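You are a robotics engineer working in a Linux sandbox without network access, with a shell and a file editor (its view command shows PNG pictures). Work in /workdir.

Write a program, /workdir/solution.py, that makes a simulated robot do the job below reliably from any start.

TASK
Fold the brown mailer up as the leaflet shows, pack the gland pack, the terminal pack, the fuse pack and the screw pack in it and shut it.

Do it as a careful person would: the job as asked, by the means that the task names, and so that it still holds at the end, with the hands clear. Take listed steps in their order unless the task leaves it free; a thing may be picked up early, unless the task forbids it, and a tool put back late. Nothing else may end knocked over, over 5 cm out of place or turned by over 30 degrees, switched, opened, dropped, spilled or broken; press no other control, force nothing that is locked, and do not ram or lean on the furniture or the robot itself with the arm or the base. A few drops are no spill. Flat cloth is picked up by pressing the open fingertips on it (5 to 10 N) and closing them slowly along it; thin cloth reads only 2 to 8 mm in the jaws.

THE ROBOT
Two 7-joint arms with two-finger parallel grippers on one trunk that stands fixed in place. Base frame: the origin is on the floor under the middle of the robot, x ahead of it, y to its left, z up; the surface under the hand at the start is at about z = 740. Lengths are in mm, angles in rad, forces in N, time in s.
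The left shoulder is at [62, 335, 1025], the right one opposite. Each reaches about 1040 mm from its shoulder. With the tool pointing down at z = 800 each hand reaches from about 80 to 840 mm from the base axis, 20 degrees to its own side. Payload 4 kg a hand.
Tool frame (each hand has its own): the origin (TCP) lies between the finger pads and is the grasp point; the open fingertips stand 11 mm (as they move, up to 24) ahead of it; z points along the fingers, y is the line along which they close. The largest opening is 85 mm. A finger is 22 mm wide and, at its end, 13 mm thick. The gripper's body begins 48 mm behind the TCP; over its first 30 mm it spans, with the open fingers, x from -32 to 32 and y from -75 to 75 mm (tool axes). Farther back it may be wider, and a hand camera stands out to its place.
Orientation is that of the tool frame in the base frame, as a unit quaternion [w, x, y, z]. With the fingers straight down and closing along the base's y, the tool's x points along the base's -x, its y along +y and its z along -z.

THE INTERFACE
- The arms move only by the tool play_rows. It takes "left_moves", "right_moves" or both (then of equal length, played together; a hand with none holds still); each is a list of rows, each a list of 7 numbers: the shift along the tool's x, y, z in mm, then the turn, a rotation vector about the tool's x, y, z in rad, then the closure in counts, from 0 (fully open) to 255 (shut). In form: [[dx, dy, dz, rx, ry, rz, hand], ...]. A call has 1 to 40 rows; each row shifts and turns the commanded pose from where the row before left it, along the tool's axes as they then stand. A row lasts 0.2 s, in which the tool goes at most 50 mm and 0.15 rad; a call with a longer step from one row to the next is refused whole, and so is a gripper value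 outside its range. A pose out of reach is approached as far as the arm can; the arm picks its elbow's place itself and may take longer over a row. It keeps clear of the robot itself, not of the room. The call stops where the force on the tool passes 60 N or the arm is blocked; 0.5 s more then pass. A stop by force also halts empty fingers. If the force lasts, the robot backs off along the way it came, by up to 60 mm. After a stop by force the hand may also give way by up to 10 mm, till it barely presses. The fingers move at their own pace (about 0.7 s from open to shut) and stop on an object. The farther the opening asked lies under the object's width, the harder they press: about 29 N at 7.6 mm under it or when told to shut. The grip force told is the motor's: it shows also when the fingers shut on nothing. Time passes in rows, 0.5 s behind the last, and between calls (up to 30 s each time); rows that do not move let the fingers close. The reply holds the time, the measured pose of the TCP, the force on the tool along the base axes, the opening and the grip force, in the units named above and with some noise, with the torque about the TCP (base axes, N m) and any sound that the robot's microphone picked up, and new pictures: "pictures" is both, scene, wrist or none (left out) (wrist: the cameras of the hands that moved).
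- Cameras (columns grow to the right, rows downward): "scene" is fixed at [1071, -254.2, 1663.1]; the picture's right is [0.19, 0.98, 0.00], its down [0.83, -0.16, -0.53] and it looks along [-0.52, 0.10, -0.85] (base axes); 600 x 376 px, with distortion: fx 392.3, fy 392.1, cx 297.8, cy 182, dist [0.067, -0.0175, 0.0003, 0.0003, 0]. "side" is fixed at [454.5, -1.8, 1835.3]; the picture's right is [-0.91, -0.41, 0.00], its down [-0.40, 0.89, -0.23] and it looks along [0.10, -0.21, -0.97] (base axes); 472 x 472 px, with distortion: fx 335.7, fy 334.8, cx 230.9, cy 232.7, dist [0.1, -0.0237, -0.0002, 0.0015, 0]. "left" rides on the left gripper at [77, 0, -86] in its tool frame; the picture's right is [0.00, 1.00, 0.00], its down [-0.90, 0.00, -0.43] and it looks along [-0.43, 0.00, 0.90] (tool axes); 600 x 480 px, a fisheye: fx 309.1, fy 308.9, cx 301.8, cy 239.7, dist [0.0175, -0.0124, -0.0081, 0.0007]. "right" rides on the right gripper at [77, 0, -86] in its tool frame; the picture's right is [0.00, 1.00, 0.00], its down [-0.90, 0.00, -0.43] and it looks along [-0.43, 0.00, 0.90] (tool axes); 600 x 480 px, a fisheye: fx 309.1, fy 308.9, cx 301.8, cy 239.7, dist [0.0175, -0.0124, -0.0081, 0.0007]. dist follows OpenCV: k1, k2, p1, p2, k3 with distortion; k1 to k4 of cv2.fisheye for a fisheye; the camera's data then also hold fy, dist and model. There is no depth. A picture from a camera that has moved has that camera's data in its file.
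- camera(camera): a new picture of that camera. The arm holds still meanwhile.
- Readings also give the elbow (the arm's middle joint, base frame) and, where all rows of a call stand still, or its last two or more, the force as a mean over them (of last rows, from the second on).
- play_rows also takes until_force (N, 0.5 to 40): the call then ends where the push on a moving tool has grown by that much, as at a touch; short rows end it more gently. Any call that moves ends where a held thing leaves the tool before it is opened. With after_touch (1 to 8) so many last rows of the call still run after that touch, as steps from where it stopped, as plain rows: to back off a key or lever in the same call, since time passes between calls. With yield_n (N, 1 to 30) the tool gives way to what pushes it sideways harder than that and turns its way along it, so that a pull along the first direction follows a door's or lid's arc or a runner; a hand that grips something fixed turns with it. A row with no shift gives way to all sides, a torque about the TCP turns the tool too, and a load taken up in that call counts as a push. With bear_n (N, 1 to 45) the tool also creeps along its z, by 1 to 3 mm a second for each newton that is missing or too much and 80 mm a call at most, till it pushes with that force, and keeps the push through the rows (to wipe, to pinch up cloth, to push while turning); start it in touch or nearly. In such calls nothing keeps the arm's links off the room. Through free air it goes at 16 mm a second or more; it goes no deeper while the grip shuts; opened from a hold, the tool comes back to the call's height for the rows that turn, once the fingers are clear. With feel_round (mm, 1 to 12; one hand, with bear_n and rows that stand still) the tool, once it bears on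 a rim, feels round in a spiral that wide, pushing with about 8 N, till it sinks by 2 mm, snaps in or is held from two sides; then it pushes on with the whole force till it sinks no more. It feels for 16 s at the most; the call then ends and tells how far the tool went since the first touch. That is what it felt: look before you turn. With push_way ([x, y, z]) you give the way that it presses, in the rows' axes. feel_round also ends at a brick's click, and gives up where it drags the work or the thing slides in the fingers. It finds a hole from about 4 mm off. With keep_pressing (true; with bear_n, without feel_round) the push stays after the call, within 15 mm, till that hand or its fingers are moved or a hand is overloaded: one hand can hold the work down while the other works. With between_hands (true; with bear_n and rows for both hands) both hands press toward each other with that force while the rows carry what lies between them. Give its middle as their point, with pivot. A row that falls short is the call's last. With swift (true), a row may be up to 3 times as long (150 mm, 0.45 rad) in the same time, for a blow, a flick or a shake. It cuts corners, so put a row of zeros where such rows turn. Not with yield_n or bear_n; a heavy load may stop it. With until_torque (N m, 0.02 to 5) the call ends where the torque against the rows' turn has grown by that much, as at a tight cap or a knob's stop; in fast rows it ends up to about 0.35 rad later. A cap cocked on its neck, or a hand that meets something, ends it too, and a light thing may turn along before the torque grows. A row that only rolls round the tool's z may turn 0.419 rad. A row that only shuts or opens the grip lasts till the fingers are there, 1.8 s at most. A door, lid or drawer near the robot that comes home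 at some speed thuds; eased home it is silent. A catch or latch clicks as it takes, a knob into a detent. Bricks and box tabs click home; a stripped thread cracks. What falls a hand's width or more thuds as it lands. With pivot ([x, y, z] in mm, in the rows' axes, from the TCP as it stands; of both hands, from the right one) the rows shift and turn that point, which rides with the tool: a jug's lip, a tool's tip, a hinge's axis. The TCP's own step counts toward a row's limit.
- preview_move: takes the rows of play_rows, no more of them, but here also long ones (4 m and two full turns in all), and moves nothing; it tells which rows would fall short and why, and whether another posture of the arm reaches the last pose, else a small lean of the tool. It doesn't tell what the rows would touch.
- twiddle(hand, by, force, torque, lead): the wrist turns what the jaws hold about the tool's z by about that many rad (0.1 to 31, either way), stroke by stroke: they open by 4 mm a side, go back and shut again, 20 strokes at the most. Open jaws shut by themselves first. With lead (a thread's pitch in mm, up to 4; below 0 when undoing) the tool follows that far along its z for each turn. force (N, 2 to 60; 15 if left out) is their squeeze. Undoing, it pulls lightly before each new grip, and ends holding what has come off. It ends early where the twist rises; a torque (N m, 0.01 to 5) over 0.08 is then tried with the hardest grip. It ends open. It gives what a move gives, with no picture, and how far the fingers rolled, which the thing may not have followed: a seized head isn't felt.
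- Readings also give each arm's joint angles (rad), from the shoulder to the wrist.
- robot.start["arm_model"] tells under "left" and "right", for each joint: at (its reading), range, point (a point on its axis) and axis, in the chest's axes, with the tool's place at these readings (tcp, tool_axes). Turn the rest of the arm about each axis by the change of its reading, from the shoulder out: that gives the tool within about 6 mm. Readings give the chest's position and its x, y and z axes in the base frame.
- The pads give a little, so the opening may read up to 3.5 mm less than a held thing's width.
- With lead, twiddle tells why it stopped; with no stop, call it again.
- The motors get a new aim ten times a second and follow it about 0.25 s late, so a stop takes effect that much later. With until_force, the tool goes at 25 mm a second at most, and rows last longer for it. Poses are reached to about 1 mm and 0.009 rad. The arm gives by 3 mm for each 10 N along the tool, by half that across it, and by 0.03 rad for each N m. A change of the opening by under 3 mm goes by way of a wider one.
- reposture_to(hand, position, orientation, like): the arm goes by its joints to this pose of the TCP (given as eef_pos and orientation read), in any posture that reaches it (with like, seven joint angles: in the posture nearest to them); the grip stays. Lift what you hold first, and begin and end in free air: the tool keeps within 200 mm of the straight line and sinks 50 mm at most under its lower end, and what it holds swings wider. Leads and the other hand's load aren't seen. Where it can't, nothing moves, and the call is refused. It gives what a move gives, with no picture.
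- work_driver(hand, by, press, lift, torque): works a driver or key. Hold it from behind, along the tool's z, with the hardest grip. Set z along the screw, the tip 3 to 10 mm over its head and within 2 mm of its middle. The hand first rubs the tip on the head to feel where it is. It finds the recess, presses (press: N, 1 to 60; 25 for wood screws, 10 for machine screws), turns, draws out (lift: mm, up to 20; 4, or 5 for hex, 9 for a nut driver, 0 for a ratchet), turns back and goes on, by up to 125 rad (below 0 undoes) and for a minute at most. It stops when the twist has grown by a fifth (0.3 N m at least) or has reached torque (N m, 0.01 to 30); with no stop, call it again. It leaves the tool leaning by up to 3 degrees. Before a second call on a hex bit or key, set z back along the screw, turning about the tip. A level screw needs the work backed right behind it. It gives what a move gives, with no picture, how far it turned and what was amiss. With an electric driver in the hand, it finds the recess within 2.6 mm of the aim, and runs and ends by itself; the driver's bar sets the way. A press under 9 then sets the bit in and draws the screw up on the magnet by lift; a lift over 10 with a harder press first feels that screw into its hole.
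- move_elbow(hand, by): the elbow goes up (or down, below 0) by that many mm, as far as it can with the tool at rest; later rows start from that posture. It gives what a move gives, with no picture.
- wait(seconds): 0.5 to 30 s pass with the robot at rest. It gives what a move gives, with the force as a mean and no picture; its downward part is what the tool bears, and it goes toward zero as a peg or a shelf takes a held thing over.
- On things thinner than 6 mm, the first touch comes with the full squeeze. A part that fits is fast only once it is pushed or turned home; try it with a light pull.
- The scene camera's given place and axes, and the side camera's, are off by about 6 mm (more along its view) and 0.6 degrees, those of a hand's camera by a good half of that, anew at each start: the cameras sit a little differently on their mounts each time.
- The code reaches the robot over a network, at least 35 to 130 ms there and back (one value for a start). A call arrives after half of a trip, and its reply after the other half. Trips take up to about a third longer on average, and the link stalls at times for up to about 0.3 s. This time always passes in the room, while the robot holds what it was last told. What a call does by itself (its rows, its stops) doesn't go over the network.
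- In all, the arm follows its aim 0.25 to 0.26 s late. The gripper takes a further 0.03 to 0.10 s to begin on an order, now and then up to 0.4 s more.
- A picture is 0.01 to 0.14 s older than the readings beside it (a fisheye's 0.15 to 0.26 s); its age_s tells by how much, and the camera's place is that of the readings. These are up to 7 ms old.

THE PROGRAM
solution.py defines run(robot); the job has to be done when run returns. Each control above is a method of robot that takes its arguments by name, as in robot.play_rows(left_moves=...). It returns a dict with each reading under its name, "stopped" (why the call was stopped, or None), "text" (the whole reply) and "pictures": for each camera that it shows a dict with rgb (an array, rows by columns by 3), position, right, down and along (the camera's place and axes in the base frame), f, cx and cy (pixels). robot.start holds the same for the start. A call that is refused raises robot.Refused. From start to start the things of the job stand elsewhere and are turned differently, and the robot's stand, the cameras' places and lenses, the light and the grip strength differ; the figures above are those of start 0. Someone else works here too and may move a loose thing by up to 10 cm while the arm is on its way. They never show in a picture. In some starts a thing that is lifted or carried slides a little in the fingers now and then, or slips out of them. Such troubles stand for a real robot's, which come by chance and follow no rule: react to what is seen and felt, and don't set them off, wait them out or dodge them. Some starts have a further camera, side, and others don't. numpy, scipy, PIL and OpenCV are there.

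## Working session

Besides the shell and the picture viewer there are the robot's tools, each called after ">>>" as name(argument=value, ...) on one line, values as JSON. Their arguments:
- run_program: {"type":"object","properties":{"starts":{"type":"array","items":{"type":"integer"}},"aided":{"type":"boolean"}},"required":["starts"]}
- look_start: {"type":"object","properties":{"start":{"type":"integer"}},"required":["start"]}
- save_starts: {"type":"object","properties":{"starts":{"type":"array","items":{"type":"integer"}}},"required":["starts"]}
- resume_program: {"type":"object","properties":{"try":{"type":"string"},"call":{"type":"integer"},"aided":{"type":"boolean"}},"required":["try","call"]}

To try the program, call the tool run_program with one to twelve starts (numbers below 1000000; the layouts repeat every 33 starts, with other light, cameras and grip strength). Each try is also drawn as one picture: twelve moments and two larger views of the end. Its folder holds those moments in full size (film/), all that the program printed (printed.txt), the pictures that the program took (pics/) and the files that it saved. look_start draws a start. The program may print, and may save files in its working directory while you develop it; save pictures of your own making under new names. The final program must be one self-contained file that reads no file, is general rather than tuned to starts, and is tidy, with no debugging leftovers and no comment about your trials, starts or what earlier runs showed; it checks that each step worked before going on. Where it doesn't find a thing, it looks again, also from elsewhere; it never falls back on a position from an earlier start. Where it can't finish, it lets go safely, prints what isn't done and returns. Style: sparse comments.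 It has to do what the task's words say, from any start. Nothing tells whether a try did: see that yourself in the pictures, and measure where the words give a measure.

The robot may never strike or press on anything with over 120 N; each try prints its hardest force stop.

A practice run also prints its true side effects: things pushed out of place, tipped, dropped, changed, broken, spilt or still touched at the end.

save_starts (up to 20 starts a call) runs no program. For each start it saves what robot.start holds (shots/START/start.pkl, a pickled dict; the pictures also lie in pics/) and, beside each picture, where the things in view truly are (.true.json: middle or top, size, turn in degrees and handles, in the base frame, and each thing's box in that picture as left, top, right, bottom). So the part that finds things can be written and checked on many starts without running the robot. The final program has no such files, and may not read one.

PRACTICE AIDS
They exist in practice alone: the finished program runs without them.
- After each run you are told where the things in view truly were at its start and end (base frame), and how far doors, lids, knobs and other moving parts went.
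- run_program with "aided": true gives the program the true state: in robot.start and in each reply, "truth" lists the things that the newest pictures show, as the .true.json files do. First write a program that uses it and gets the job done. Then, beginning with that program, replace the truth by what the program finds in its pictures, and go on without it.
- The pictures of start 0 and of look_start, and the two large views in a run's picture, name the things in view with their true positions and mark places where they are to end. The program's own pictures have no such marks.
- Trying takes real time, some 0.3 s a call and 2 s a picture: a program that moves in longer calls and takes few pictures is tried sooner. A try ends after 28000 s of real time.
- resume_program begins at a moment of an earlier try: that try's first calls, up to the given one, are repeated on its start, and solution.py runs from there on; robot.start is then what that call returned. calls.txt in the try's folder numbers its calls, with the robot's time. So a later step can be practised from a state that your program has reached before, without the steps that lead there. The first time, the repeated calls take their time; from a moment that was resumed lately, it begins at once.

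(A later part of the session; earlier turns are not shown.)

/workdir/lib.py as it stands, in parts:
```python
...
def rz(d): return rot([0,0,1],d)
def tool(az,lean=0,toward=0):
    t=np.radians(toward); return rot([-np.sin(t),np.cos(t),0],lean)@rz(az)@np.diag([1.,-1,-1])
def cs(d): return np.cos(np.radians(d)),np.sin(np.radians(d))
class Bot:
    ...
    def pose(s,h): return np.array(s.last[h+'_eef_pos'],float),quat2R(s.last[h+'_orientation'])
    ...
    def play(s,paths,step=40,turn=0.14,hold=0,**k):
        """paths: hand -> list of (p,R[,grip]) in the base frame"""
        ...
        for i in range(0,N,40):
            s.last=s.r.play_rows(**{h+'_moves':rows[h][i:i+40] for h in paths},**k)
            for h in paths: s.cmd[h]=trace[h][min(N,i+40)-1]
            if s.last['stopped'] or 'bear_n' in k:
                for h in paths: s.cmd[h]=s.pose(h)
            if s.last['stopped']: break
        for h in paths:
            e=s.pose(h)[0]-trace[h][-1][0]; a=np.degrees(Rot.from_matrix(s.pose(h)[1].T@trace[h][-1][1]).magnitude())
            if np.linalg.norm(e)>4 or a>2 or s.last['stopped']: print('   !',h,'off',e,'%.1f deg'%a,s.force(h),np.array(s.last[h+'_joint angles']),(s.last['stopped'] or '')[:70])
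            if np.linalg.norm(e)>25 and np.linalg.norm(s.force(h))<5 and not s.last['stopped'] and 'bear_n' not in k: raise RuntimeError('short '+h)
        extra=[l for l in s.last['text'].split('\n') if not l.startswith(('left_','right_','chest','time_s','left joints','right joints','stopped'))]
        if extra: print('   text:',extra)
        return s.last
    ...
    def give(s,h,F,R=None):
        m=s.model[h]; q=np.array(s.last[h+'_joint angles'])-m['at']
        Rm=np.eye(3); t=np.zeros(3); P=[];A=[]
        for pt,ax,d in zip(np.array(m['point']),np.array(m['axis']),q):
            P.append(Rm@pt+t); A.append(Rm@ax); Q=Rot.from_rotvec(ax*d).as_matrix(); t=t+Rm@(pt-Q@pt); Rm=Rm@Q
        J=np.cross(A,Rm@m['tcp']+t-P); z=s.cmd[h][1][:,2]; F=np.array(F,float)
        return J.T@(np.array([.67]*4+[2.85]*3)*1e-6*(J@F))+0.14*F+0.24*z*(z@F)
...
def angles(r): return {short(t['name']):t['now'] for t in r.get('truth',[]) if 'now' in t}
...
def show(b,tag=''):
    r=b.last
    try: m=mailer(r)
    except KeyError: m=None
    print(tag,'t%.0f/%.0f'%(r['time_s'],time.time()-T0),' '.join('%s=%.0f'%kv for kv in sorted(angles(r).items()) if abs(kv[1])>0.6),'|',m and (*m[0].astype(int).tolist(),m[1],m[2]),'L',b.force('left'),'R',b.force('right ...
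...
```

```bash
cd /workdir
cat > e1.py <<'E'
def run(robot):
    b=Bot(robot)
    c=np.array([559,-3,740.]); Q=rz(-87)
    W=lambda u,v,z: c+Q@[u,v,z]
    def tip(p,R,off=(0,0,24)): return W(*p)-Q@R@np.array(off), Q@R
    RR=tool(90); E=(11,0,24); U=-25
    def pos(): print('      L',Q.T@(b.pose('left')[0]-c),'R',Q.T@(b.pose('right')[0]-c)+[0,11,-24])
    RL=tool(180,25,180)
    b.play({'left':[(*tip((-30,15,15),RL,E),255),tip((-30,15,6),RL,E)],'right':[(*tip((U,-131,1),RR,E),255)]},hold=2,pictures='wrist')
    b.play({'left':[(tip((-30,15,3),RL,E)[0]-b.give('left',Q@[0,4,35]),Q@RL)],'right':[tip((U,-129,-1.5),RR,E)]},step=6); show(b,'hold'); pos()
    def edge(a,F,dz=0):
        co,si=cs(a); return tip((U,-64-63.3*co,-0.5+63*si+dz),RR,E)[0]-b.give('right',Q@(F*np.array([0,-co,si])+np.array([0,-si,-co])*min(3,a/3))),Q@RR
    b.play({'right':[edge(0,12,-1.5)]},step=3); show(b,'push'); pos()
    b.play({'right':[edge(a,12,-1.5) for a in (3,6,10,14,18,22,26,30)]+[edge(35,9,-1.5),edge(40,6,-2)]}); show(b,'lift'); pos()
    if angles(b.last).get('F',0)<15: return
    U=50
    def arc(a,r=54):
        co,si=cs(a); return tip((U,-64-r*co-1.5*si,1.5+r*si-1.5*co),RR,E)
    b.play({'right':[tip((-25,-135,38),RR,E),tip((U,-135,8),RR,E)]},hold=2,step=15); show(b,'rel')
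    b.play({'right':[tip((U,-120,8),RR,E)]},step=8); show(b,'in')
    a0=30
    for top in (60,90,120,150):
        b.play({'right':[arc(a) for a in range(a0,top+1,10)]},hold=3); show(b,'top%d'%top)
        for back in (10,25,55):
            if top-back<20: break
            b.play({'right':[arc(a) for a in range(top-back+10,top-back-1,-5)]},hold=3); show(b,'  back%d'%(top-back)); a0=(top-back)//10*10
    b.play({'right':[arc(a) for a in (80,60,40)]},hold=3); show(b,'away')
    b.last=robot.wait(seconds=8); show(b,'8s')
E
sed -i "s/if np.linalg.norm(e)>4 or a>2 or s.last/if (np.linalg.norm(e)>4 or a>2) and np.linalg.norm(s.force(h))<4 or s.last/" lib.py
cat lib.py e1.py > solution.py
```

```text
(no output)
```

>>> resume_program(try="007_start26", call=3, aided=true)

```text
start 26: the program ran to its end; ended at 31 s after 4 calls; force stops 0; side effects: kit box is still touched; picture: runs/013_start26/film.png
truly, at the start (base frame, mm): brown mailer middle [559.0, -3.0, 741.0], turned -87.0 degrees; gland pack middle [658.0, 256.0, 751.0], turned 76.0 degrees; brown mailer inside top [563.0, -3.0, 743.0], turned -87.0 degrees; terminal pack middle [720.0, -285.0, 750.0], turned 37.0 degrees; fuse pack middle [457.0, 219.0, 749.0], turned 143.0 degrees; screw pack middle [498.0, -364.0, 749.0], turned 169.0 degrees; brown mailer left inner wall middle [550.0, 201.0, 742.0], turned to 0.0 degrees (shut 90.0, open 0.0); brown mailer left wall top middle [552.0, 167.0, 742.0], turned to 0.0 degrees (shut 90.0, open 0.0); brown mailer left front ear middle [459.0, 121.0, 742.0], turned to 0.0 degrees (shut 90.0, open 0.0); brown mailer left outer wall middle [553.0, 132.0, 741.0], turned to 0.0 degrees (shut 90.0, open 0.0); brown mailer right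 front ear middle [471.0, -136.0, 742.0], turned to -0.0 degrees (shut 90.0, open 0.0); brown mailer left back ear middle [648.0, 129.0, 741.0], turned to 0.0 degrees (shut 90.0, open 0.0); brown mailer right wall top middle [567.0, -173.0, 742.0], turned to 0.0 degrees (shut 90.0, open 0.0); brown mailer right outer wall middle [565.0, -138.0, 742.0], turned to 0.0 degrees (shut 90.0, open 0.0); brown mailer right inner wall middle [568.0, -207.0, 742.0], turned to 0.0 degrees (shut 90.0, open 0.0); brown mailer front wall middle [464.0, -7.0, 742.0], turned to 0.0 degrees (shut 90.0, open 0.0)
truly, at the end (base frame, mm): brown mailer middle [559.0, -3.0, 741.0], turned -87.0 degrees; gland pack middle [658.0, 256.0, 751.0], turned 76.0 degrees; brown mailer inside top [563.0, -3.0, 743.0], turned -87.0 degrees; terminal pack middle [720.0, -285.0, 750.0], turned 37.0 degrees; fuse pack middle [457.0, 219.0, 749.0], turned 143.0 degrees; screw pack middle [498.0, -364.0, 749.0], turned 169.0 degrees; brown mailer front wall middle [464.0, -7.0, 743.0], turned to 3.2 degrees (shut 90.0, open 0.0); brown mailer back wall middle [655.0, 1.0, 741.0], turned to 0.0 degrees (shut 90.0, open 0.0); brown mailer left outer wall middle [553.0, 132.0, 741.0], turned to 0.0 degrees (shut 90.0, open 0.0); brown mailer left front ear middle [460.0, 121.0, 743.0], turned to 0.0 degrees (shut 90.0, open 0.0); brown mailer left back ear middle [648.0, 129.0, 741.0], turned to 0.0 degrees (shut 90.0, open 0.0); brown mailer left wall top middle [552.0, 166.0, 742.0], turned to -0.0 degrees (shut 90.0, open 0.0); brown mailer right front ear middle [471.0, -136.0, 743.0], turned to 0.0 degrees (shut 90.0, open 0.0); brown mailer right outer wall middle [565.0, -138.0, 741.0], turned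 to 0.0 degrees (shut 90.0, open 0.0); brown mailer left inner wall middle [550.0, 201.0, 742.0], turned to -0.0 degrees (shut 90.0, open 0.0); brown mailer lid middle [749.0, 5.0, 742.0], turned to -0.0 degrees (shut 90.0, open 0.0)
truly, parts that move: brown mailer left inner wall turns from 90 (shut) to 0 (open) degrees: 0 at the start, 0 to 0 on the way, -0 at the end; brown mailer left wall top turns from 90 (shut) to 0 (open) degrees: 0 at the start, 0 to 0 on the way, -0 at the end; brown mailer left front ear turns from 90 (shut) to 0 (open) degrees: 0 at the start, 0 to 0 on the way, 0 at the end; brown mailer left outer wall turns from 90 (shut) to 0 (open) degrees: 0 at the start, 0 to 0 on the way, 0 at the end; brown mailer right front ear turns from 90 (shut) to 0 (open) degrees: -0 at the start, -0 to -0 on the way, 0 at the end; brown mailer left back ear turns from 90 (shut) to 0 (open) degrees: 0 at the start, 0 to 0 on the way, 0 at the end; brown mailer right wall top turns from 90 (shut) to 0 (open) degrees: 0 at the start, 0 to 0 on the way, -0 at the end; brown mailer right outer wall turns from 90 (shut) to 0 (open) degrees: 0 at the start, 0 to 0 on the way, 0 at the end
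hold t27/35  | (559, -3, 741, -87.0, 0) L [ 0.   3.3 33.2] R [ 0.2 -0.3  0.2]
      L [-32.5  12.   28.7] R [ -25.  -129.2    0.1]
push t29/39  | (559, -3, 741, -87.0, 0) L [-0.8  3.2 31.9] R [-9.1 -2.5  3.7]
      L [-32.5  12.   28.7] R [ -25.1 -126.3    0.5]
lift t31/46 F=3 | (559, -3, 741, -87.0, 0) L [-0.2  3.2 33.1] R [0.5 0.3 0.1]
      L [-32.5  12.1  28.7] R [ -25.3 -108.2   38.9]
```

```bash
cd /workdir; d=$(ls -d runs/* | tail -1); head -12 $d/printed.txt
```

```text
hold t27/35  | (559, -3, 741, -87.0, 0) L [ 0.   3.3 33.2] R [ 0.2 -0.3  0.2]
      L [-32.5  12.   28.7] R [ -25.  -129.2    0.1]
push t29/39  | (559, -3, 741, -87.0, 0) L [-0.8  3.2 31.9] R [-9.1 -2.5  3.7]
      L [-32.5  12.   28.7] R [ -25.1 -126.3    0.5]
lift t31/46 F=3 | (559, -3, 741, -87.0, 0) L [-0.2  3.2 33.1] R [0.5 0.3 0.1]
      L [-32.5  12.1  28.7] R [ -25.3 -108.2   38.9]
```

```bash
cd /workdir; python3 - <<'E'
s=open('e1.py').read()
a=s.index("    b.play({'left':[(*tip((-30,15,15)"); z=s.index("    def edge")
s=s[:a]+"    b.play({'right':[tip((U,-133,38),RR,E),tip((U,-130,3),RR,E),tip((U,-129,-1),RR,E)]},step=15)\n"+s[z:]
s=s.replace("b.play({'right':[edge(a,12,-1.5) for a in (3,6,10,14,18,22,26,30)]+[edge(35,9,-1.5),edge(40,6,-2)]})","b.play({'right':[edge(a,12,-4) for a in (6,10,14,18,22)]+[edge(28,10,-6),edge(35,7,-9),edge(40,4,-12)]})")
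open('e1.py','w').write(s)
E
cat lib.py e1.py > solution.py
```

```text
(no output)
```

>>> resume_program(try="013_start26", call=7, aided=true)

```text
start 26: the program ran to its end; ended at 80 s after 22 calls; force stops 1, the hardest at 60 N; side effects: kit box is still touched; picture: runs/014_start26/film.png
truly, at the start (base frame, mm): brown mailer middle [559.0, -3.0, 741.0], turned -87.0 degrees; gland pack middle [658.0, 256.0, 751.0], turned 76.0 degrees; brown mailer inside top [563.0, -3.0, 743.0], turned -87.0 degrees; terminal pack middle [720.0, -285.0, 750.0], turned 37.0 degrees; fuse pack middle [457.0, 219.0, 749.0], turned 143.0 degrees; screw pack middle [498.0, -364.0, 749.0], turned 169.0 degrees; brown mailer left inner wall middle [550.0, 201.0, 742.0], turned to 0.0 degrees (shut 90.0, open 0.0); brown mailer left wall top middle [552.0, 167.0, 742.0], turned to 0.0 degrees (shut 90.0, open 0.0); brown mailer left front ear middle [459.0, 121.0, 742.0], turned to 0.0 degrees (shut 90.0, open 0.0); brown mailer left outer wall middle [553.0, 132.0, 741.0], turned to 0.0 degrees (shut 90.0, open 0.0); brown mailer right front ear middle [471.0, -136.0, 742.0], turned to -0.0 degrees (shut 90.0, open 0.0); brown mailer left back ear middle [648.0, 129.0, 741.0], turned to 0.0 degrees (shut 90.0, open 0.0); brown mailer right wall top middle [567.0, -173.0, 742.0], turned to 0.0 degrees (shut 90.0, open 0.0); brown mailer right outer wall middle [565.0, -138.0, 742.0], turned to 0.0 degrees (shut 90.0, open 0.0); brown mailer right inner wall middle [568.0, -207.0, 742.0], turned to 0.0 degrees (shut 90.0, open 0.0); brown mailer front wall middle [464.0, -7.0, 742.0], turned to 0.0 degrees (shut 90.0, open 0.0)
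truly, at the end (base frame, mm): brown mailer middle [564.0, -3.0, 741.0], turned -86.0 degrees; gland pack middle [658.0, 256.0, 751.0], turned 76.0 degrees; brown mailer inside top [568.0, -3.0, 743.0], turned -86.0 degrees; terminal pack middle [720.0, -285.0, 750.0], turned 37.0 degrees; fuse pack middle [457.0, 219.0, 749.0], turned 143.0 degrees; screw pack middle [498.0, -364.0, 749.0], turned 169.0 degrees; brown mailer front wall middle [469.0, -9.0, 746.0], turned to 8.7 degrees (shut 90.0, open 0.0); brown mailer back wall middle [659.0, 3.0, 741.0], turned to 0.0 degrees (shut 90.0, open 0.0); brown mailer right front ear middle [479.0, -138.0, 746.0], turned to -0.0 degrees (shut 90.0, open 0.0); brown mailer left outer wall middle [555.0, 132.0, 742.0], turned to 0.6 degrees (shut 90.0, open 0.0); brown mailer left back ear middle [649.0, 132.0, 742.0], turned to 0.2 degrees (shut 90.0, open 0.0); brown mailer left wall top middle [552.0, 166.0, 742.0], turned to -0.1 degrees (shut 90.0, open 0.0); brown mailer left front ear middle [461.0, 119.0, 746.0], turned to 0.0 degrees (shut 90.0, open 0.0); brown mailer right outer wall middle [573.0, -138.0, 742.0], turned to 0.1 degrees (shut 90.0, open 0.0); brown mailer left inner wall middle [550.0, 201.0, 742.0], turned to -0.0 degrees (shut 90.0, open 0.0); brown mailer right wall top middle [575.0, -173.0, 742.0], turned to -0.0 degrees (shut 90.0, open 0.0)
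truly, parts that move: brown mailer left inner wall turns from 90 (shut) to 0 (open) degrees: 0 at the start, 0 to 0 on the way, -0 at the end; brown mailer left wall top turns from 90 (shut) to 0 (open) degrees: 0 at the start, -0.1 to 0 on the way, -0.1 at the end; brown mailer left front ear turns from 90 (shut) to 0 (open) degrees: 0 at the start, 0 to 0 on the way, 0 at the end; brown mailer left outer wall turns from 90 (shut) to 0 (open) degrees: 0 at the start, 0 to 0.6 on the way, 0.6 at the end; brown mailer right front ear turns from 90 (shut) to 0 (open) degrees: -0 at the start, -0 to -0 on the way, -0 at the end; brown mailer left back ear turns from 90 (shut) to 0 (open) degrees: 0 at the start, 0 to 0.2 on the way, 0.2 at the end; brown mailer right wall top turns from 90 (shut) to 0 (open) degrees: 0 at the start, 0 to 0 on the way, -0 at the end; brown mailer right outer wall turns from 90 (shut) to 0 (open) degrees: 0 at the start, 0 to 0.2 on the way, 0.1 at the end
0.1  2.7 32. ] R [ 0.2  0.2 -0.1]
in t40/43 F=6 | (560, -3, 741, -88.0, 0) L [ 0.5  2.2 32.2] R [-8.5 -2.  -0.1]
   ! right off [-27.   -2.  -28.5] 0.8 deg [ 1.3 -0.3  1.3] [ 0.8  0.7  0.3  1.8 -0.3  0.7 -0.3] stopped in row 3 (left hand): the force on the tool passed its limit a
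   text: ['stops so far: 1, the hardest at 60 N']
top60 t41/45 F=9 | (564, -3, 741, -86.0, 0) L [0.5 0.4 1.8] R [ 1.3 -0.3  1.3]
   text: ['stops so far: 1, the hardest at 60 N']
  back50 t43/47 F=9 | (564, -3, 741, -86.0, 0) L [-0.   0.2  2.9] R [-0.2  0.1 -0. ]
   text: ['stops so far: 1, the hardest at 60 N']
  back35 t44/49 F=9 | (564, -3, 741, -86.0, 0) L [-0.2  0.1  2.8] R [-0.2 -0.1 -0.1]
   text: ['stops so far: 1, the hardest at 60 N']
top90 t47/52 F=9 | (564, -3, 741, -86.0, 0) L [-0.1 -0.1  2.7] R [ 0.   0.2 -0.1]
   text: ['stops so far: 1, the hardest at 60 N']
  back80 t49/54 F=9 | (564, -3, 741, -86.0, 0) L [-0.1  0.3  2.7] R [-0.1  0.   0. ]
   text: ['stops so far: 1, the hardest at 60 N']
  back65 t51/56 F=9 | (564, -3, 741, -86.0, 0) L [-0.1 -0.5  2.8] R [ 0.1 -0.1 -0.1]
   text: ['stops so far: 1, the hardest at 60 N']
  back35 t52/58 F=9 | (564, -3, 741, -86.0, 0) L [-0.  -0.1  2.7] R [-0.  -0.2 -0.3]
   text: ['stops so far: 1, the hardest at 60 N']
top120 t56/62 F=9 | (564, -3, 741, -86.0, 0) L [-0.  -0.1  2.8] R [ 0.  -0.2  0.3]
   text: ['stops so far: 1, the hardest at 60 N']
  back110 t57/64 F=9 | (564, -3, 741, -86.0, 0) L [ 0.  -0.   3.1] R [-0.2  0.1  0.4]
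   text: ['stops so far: 1, the hardest at 60 N']
  back95 t59/66 F=9 | (564, -3, 741, -86.0, 0) L [ 0.  -0.2  2.9] R [-0.2  0.1  0.2]
   text: ['stops so far: 1, the hardest at 60 N']
  back65 t61/69 F=9 | (564, -3, 741, -86.0, 0) L [0.  0.1 2.8] R [0.1 0.3 0. ]
   text: ['stops so far: 1, the hardest at 60 N']
top150 t64/73 F=9 | (564, -3, 741, -86.0, 0) L [ 0.  -0.1  2.8] R [ 0.2  0.1 -0.1]
   text: ['stops so far: 1, the hardest at 60 N']
  back140 t66/74 F=9 | (564, -3, 741, -86.0, 0) L [-0.2  0.1  3.2] R [ 0.  -0.2  0. ]
   text: ['stops so far: 1, the hardest at 60 N']
  back125 t68/77 F=9 | (564, -3, 741, -86.0, 0) L [ 0.1 -0.3  3.2] R [ 0.  -0.4  0. ]
   text: ['stops so far: 1, the hardest at 60 N']
  back95 t69/79 F=9 | (564, -3, 741, -86.0, 0) L [ 0.1 -0.3  3.2] R [-0.1 -0.2  0.2]
   text: ['stops so far: 1, the hardest at 60 N']
away t71/82 F=9 | (564, -3, 741, -86.0, 0) L [-0.1 -0.3  3.2] R [-0.3  0.2 -0.3]
8s t80/92 F=9 | (564, -3, 741, -86.0, 0) L [ 0.1 -0.2  3.1] R [ 0.1 -0.  -0. ]
```

```bash
cd /workdir; d=$(ls -d runs/* | tail -1); head -12 $d/printed.txt
```

```text
push t34/33 F=4 | (559, -3, 741, -87.0, 0) L [ 0.4  2.7 32.3] R [-8.7 -0.3  6.1]
      L [-32.2  12.1  28.5] R [ -24.6 -126.    -0.2]
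lift t36/38 F=28 | (560, -3, 741, -88.0, 0) L [ 0.   1.8 31.8] R [-13.8  -2.1   2.6]
      L [-32.2  12.6  28.5] R [ -24.8 -118.5   25.4]
rel t39/41 F=8 | (560, -3, 741, -88.0, 0) L [-0.1  2.7 32. ] R [ 0.2  0.2 -0.1]
in t40/43 F=6 | (560, -3, 741, -88.0, 0) L [ 0.5  2.2 32.2] R [-8.5 -2.  -0.1]
   ! right off [-27.   -2.  -28.5] 0.8 deg [ 1.3 -0.3  1.3] [ 0.8  0.7  0.3  1.8 -0.3  0.7 -0.3] stopped in row 3 (left hand): the force on the tool passed its limit a
   text: ['stops so far: 1, the hardest at 60 N']
top60 t41/45 F=9 | (564, -3, 741, -86.0, 0) L [0.5 0.4 1.8] R [ 1.3 -0.3  1.3]
   text: ['stops so far: 1, the hardest at 60 N']
  back50 t43/47 F=9 | (564, -3, 741, -86.0, 0) L [-0.   0.2  2.9] R [-0.2  0.1 -0. ]
   text: ['stops so far: 1, the hardest at 60 N']
```

View /workdir/runs/014_start26/film.png

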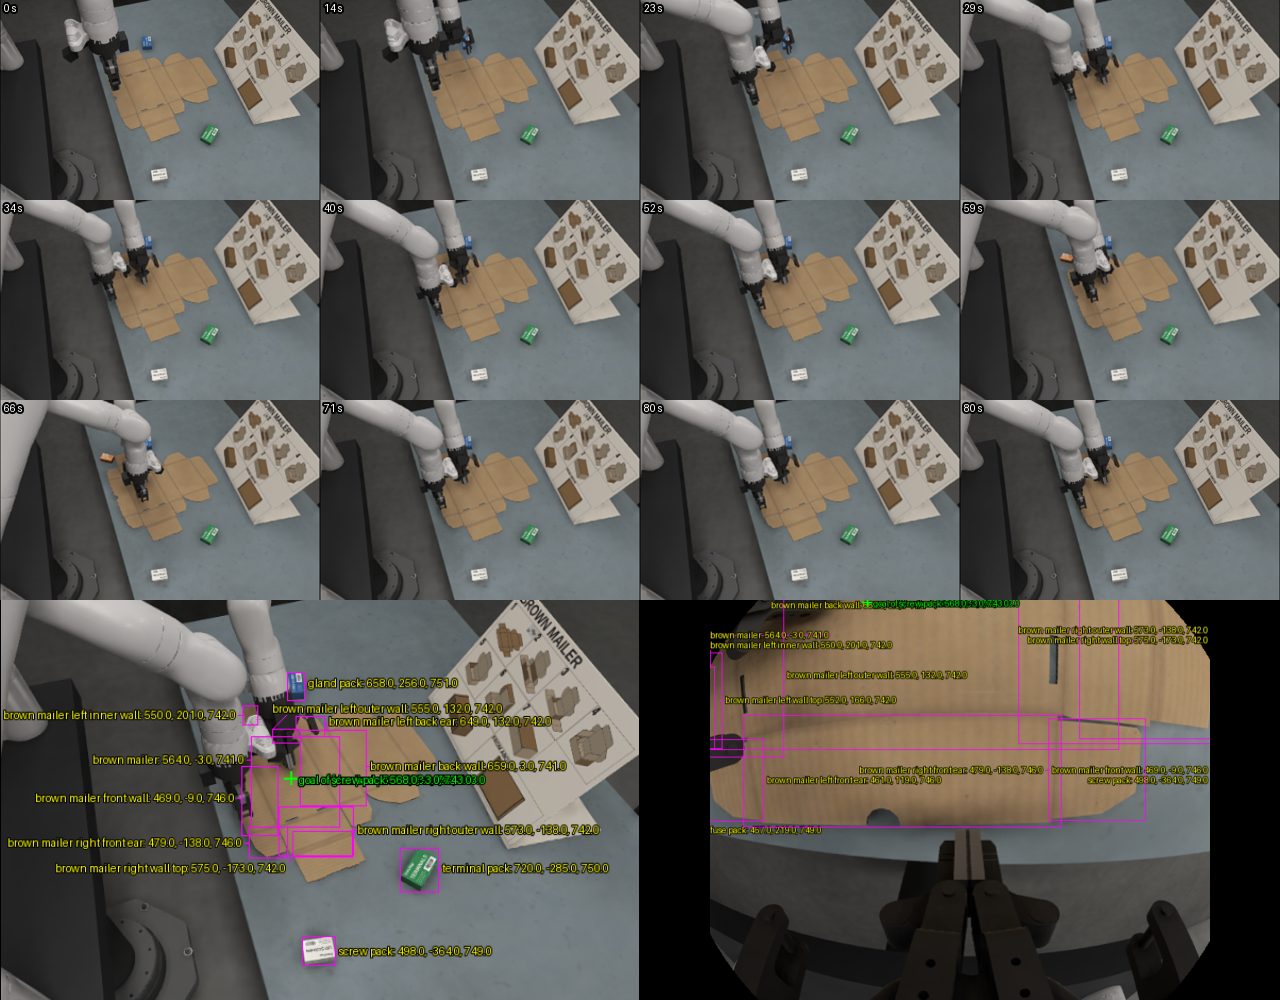

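```bash
cd /workdir; head -14 runs/014_start26/calls.txt
```

```text
1 13.8 s reposture_to
2 22.6 s reposture_to
3 23.8 s play_rows
4 25.5 s play_rows
5 27.2 s play_rows
6 28.6 s play_rows
7 31.1 s play_rows
8 32.9 s play_rows
9 34.2 s play_rows
10 36.4 s play_rows
11 39.0 s play_rows
12 39.9 s play_rows
13 40.9 s play_rows
14 42.7 s play_rows
```

```bash
cd /workdir; ls; cat lib.py; cat e1.py
```

```text
cam.py
e1.py
fitc.py
kin.py
lib.py
lib0.py
pics
runs
shots
solution.py
start0
t2.py
tr.py
v
import numpy as np, cv2, time
T0=time.time()
from scipy.spatial.transform import Rotation as Rot
np.set_printoptions(suppress=True,precision=1,linewidth=220)
HANDS=('left','right')
def quat2R(q): return Rot.from_quat([q[1],q[2],q[3],q[0]]).as_matrix()
def R2quat(R):
    q=Rot.from_matrix(R).as_quat(); return [float(q[3]),float(q[0]),float(q[1]),float(q[2])]
def rot(a,deg): return Rot.from_rotvec(np.array(a,float)*np.radians(deg)).as_matrix()
def rz(d): return rot([0,0,1],d)
def tool(az,lean=0,toward=0):
    t=np.radians(toward); return rot([-np.sin(t),np.cos(t),0],lean)@rz(az)@np.diag([1.,-1,-1])
def cs(d): return np.cos(np.radians(d)),np.sin(np.radians(d))
class Bot:
    def __init__(s,robot):
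        s.r=robot; s.model=robot.start.get('arm_model') or MODEL; s.last=robot.start; s.cmd={h:s.pose(h) for h in HANDS}
        s.grip={h:(255 if s.last[h+'_opening']<20 else 0) for h in HANDS}
    def pose(s,h): return np.array(s.last[h+'_eef_pos'],float),quat2R(s.last[h+'_orientation'])
    def force(s,h): return np.array(s.last.get(h+'_mean force',s.last[h+'_contact_force']))
    def play(s,paths,step=40,turn=0.14,hold=0,**k):
        """paths: hand -> list of (p,R[,grip]) in the base frame"""
        cur={h:s.cmd[h] for h in paths}; rows={h:[] for h in paths}; trace={h:[] for h in paths}
        for i in range(max(len(w) for w in paths.values())):
            seg={}
            for h,w in paths.items():
                wp=w[min(i,len(w)-1)]
                if len(wp)>2: s.grip[h]=wp[2]
                seg[h]=(np.array(wp[0],float)-cur[h][0],Rot.from_matrix(cur[h][1].T@wp[1]).as_rotvec())
            n=int(max(1,*[np.ceil(max(np.linalg.norm(d)/step,np.linalg.norm(r)/turn)) for d,r in seg.values()]))
            for h,(d,r) in seg.items():
                for j in range(n):
                    p,R=cur[h]
                    rows[h].append([float(x) for x in (*(R.T@d/n),*(r/n))]+[int(s.grip[h])])
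                    cur[h]=(p+d/n,R@Rot.from_rotvec(r/n).as_matrix()); trace[h].append(cur[h])
        for h in paths:
            rows[h]+=[[0.]*6+[int(s.grip[h])]]*hold; trace[h]+=[cur[h]]*hold
        N=len(rows[h])
        for i in range(0,N,40):
            s.last=s.r.play_rows(**{h+'_moves':rows[h][i:i+40] for h in paths},**k)
            for h in paths: s.cmd[h]=trace[h][min(N,i+40)-1]
            if s.last['stopped'] or 'bear_n' in k:
                for h in paths: s.cmd[h]=s.pose(h)
            if s.last['stopped']: break
        for h in paths:
            e=s.pose(h)[0]-trace[h][-1][0]; a=np.degrees(Rot.from_matrix(s.pose(h)[1].T@trace[h][-1][1]).magnitude())
            if (np.linalg.norm(e)>4 or a>2) and np.linalg.norm(s.force(h))<4 or s.last['stopped']: print('   !',h,'off',e,'%.1f deg'%a,s.force(h),np.array(s.last[h+'_joint angles']),(s.last['stopped'] or '')[:70])
            if np.linalg.norm(e)>25 and np.linalg.norm(s.force(h))<5 and not s.last['stopped'] and 'bear_n' not in k: raise RuntimeError('short '+h)
        extra=[l for l in s.last['text'].split('\n') if not l.startswith(('left_','right_','chest','time_s','left joints','right joints','stopped'))]
        if extra: print('   text:',extra)
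        return s.last
    def go(s,h,p,R=None,grip=None,**k):
        return s.play({h:[(p,s.cmd[h][1] if R is None else R,s.grip[h] if grip is None else grip)]},**k)
    def give(s,h,F,R=None):
        m=s.model[h]; q=np.array(s.last[h+'_joint angles'])-m['at']
        Rm=np.eye(3); t=np.zeros(3); P=[];A=[]
        for pt,ax,d in zip(np.array(m['point']),np.array(m['axis']),q):
            P.append(Rm@pt+t); A.append(Rm@ax); Q=Rot.from_rotvec(ax*d).as_matrix(); t=t+Rm@(pt-Q@pt); Rm=Rm@Q
        J=np.cross(A,Rm@m['tcp']+t-P); z=s.cmd[h][1][:,2]; F=np.array(F,float)
        return J.T@(np.array([.67]*4+[2.85]*3)*1e-6*(J@F))+0.14*F+0.24*z*(z@F)
    def repost(s,h,p,R,like=None):
        s.last=s.r.reposture_to(hand=h,position=[float(x) for x in p],orientation=R2quat(R),**({'like':like} if like else {})); s.cmd[h]=s.pose(h)
        print('repost',h,s.last[h+'_joint angles'],s.last['time_s'])
SHORT={'front wall':'F','back wall':'B','lid':'L','tuck flap':'T'}
def short(n):
    n=n[13:]
    return SHORT.get(n) or n[0]+''.join(w[0].upper() for w in n.split()[1:])
def angles(r): return {short(t['name']):t['now'] for t in r.get('truth',[]) if 'now' in t}
def mailer(r):
    T={t['name']:t for t in r['truth']}; m=T['brown mailer']; return np.array(m['centre']),m['yaw'],m['tilt']
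def show(b,tag=''):
    r=b.last
    try: m=mailer(r)
    except KeyError: m=None
    print(tag,'t%.0f/%.0f'%(r['time_s'],time.time()-T0),' '.join('%s=%.0f'%kv for kv in sorted(angles(r).items()) if abs(kv[1])>0.6),'|',m and (*m[0].astype(int).tolist(),m[1],m[2]),'L',b.force('left'),'R',b.force('right'))
MODEL={'left': {'at': [0.30124, 0.38711, -0.37856, 1.34163, 0.14137, 1.43902, 2.46894], 'range': [[-3.05433, 3.05433], [-2.19911, 2.19911], [-3.05433, 3.05433], [0.03491, 2.53073], [-3.05433, 3.05433], [-2.04204, 2.04204], [-3.05433, 3.05433]], 'point': [[60.0, 330.0, -128.4], [61.6, 335.1, 0.0], [139.3, 317.6, 194.8], [211.3, 289.1, 390.5], [369.1, 155.3, 364.0], [451.1, 89.7, 350.1], [451.0, 89.6, 182.7]], 'axis': [[0.0, 0.0, -1.0], [0.2968, 0.955, 0.0], [0.3605, -0.112, 0.926], [0.6025, 0.7858, -0.1395], [0.7753, -0.6178, -0.1313], [0.6232, 0.7821, 0.0001], [0.0001, 0.0, -1.0]], 'slides': [False, False, False, False, False, False, False], 'tcp': [451.0, 89.6, 40.6], 'tool_axes': [[-1.0, 0.0001, -0.0001], [0.0001, 1.0, 0.0], [0.0001, 0.0, -1.0]]}, 'right': {'at': [0.51278, 0.58643, 0.90914, 1.4029, -0.46147, 1.37323, -2.73842], 'range': [[-3.05433, 3.05433], [-2.19911, 2.19911], [-3.05433, 3.05433], [0.03491, 2.53073], [-3.05433, 3.05433], [-2.04204, 2.04204], [-3.05433, 3.05433]], 'point': [[60.0, -330.0, -128.4], [62.6, -334.7, 0.0], [167.2, -283.1, 175.2], [270.4, -220.5, 347.7], [460.1, -295.3, 304.0], [555.7, -335.9, 283.2], [555.8, -335.8, 115.8]], 'axis': [[0.0, 0.0, 1.0], [-0.4906, 0.8714, 0.0], [-0.4822, -0.2715, -0.8329], [0.2712, 0.8578, -0.4366], [-0.9019, 0.385, 0.1961], [0.3926, 0.9197, 0.0], [-0.0001, 0.0001, 1.0]], 'slides': [False, False, False, False, False, False, False], 'tcp': [555.8, -335.8, -26.3], 'tool_axes': [[-1.0, 0.0002, -0.0001], [0.0002,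 1.0, -0.0001], [0.0001, -0.0001, -1.0]]}}
def run(robot):
    b=Bot(robot)
    c=np.array([559,-3,740.]); Q=rz(-87)
    W=lambda u,v,z: c+Q@[u,v,z]
    def tip(p,R,off=(0,0,24)): return W(*p)-Q@R@np.array(off), Q@R
    RR=tool(90); E=(11,0,24); U=-25
    def pos(): print('      L',Q.T@(b.pose('left')[0]-c),'R',Q.T@(b.pose('right')[0]-c)+[0,11,-24])
    RL=tool(180,25,180)
    b.play({'right':[tip((U,-133,38),RR,E),tip((U,-130,3),RR,E),tip((U,-129,-1),RR,E)]},step=15)
    def edge(a,F,dz=0):
        co,si=cs(a); return tip((U,-64-63.3*co,-0.5+63*si+dz),RR,E)[0]-b.give('right',Q@(F*np.array([0,-co,si])+np.array([0,-si,-co])*min(3,a/3))),Q@RR
    b.play({'right':[edge(0,12,-1.5)]},step=3); show(b,'push'); pos()
    b.play({'right':[edge(a,12,-4) for a in (6,10,14,18,22)]+[edge(28,10,-6),edge(35,7,-9),edge(40,4,-12)]}); show(b,'lift'); pos()
    if angles(b.last).get('F',0)<15: return
    U=50
    def arc(a,r=54):
        co,si=cs(a); return tip((U,-64-r*co-1.5*si,1.5+r*si-1.5*co),RR,E)
    b.play({'right':[tip((-25,-135,38),RR,E),tip((U,-135,8),RR,E)]},hold=2,step=15); show(b,'rel')
    b.play({'right':[tip((U,-120,8),RR,E)]},step=8); show(b,'in')
    a0=30
    for top in (60,90,120,150):
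        b.play({'right':[arc(a) for a in range(a0,top+1,10)]},hold=3); show(b,'top%d'%top)
        for back in (10,25,55):
            if top-back<20: break
            b.play({'right':[arc(a) for a in range(top-back+10,top-back-1,-5)]},hold=3); show(b,'  back%d'%(top-back)); a0=(top-back)//10*10
    b.play({'right':[arc(a) for a in (80,60,40)]},hold=3); show(b,'away')
    b.last=robot.wait(seconds=8); show(b,'8s')
```

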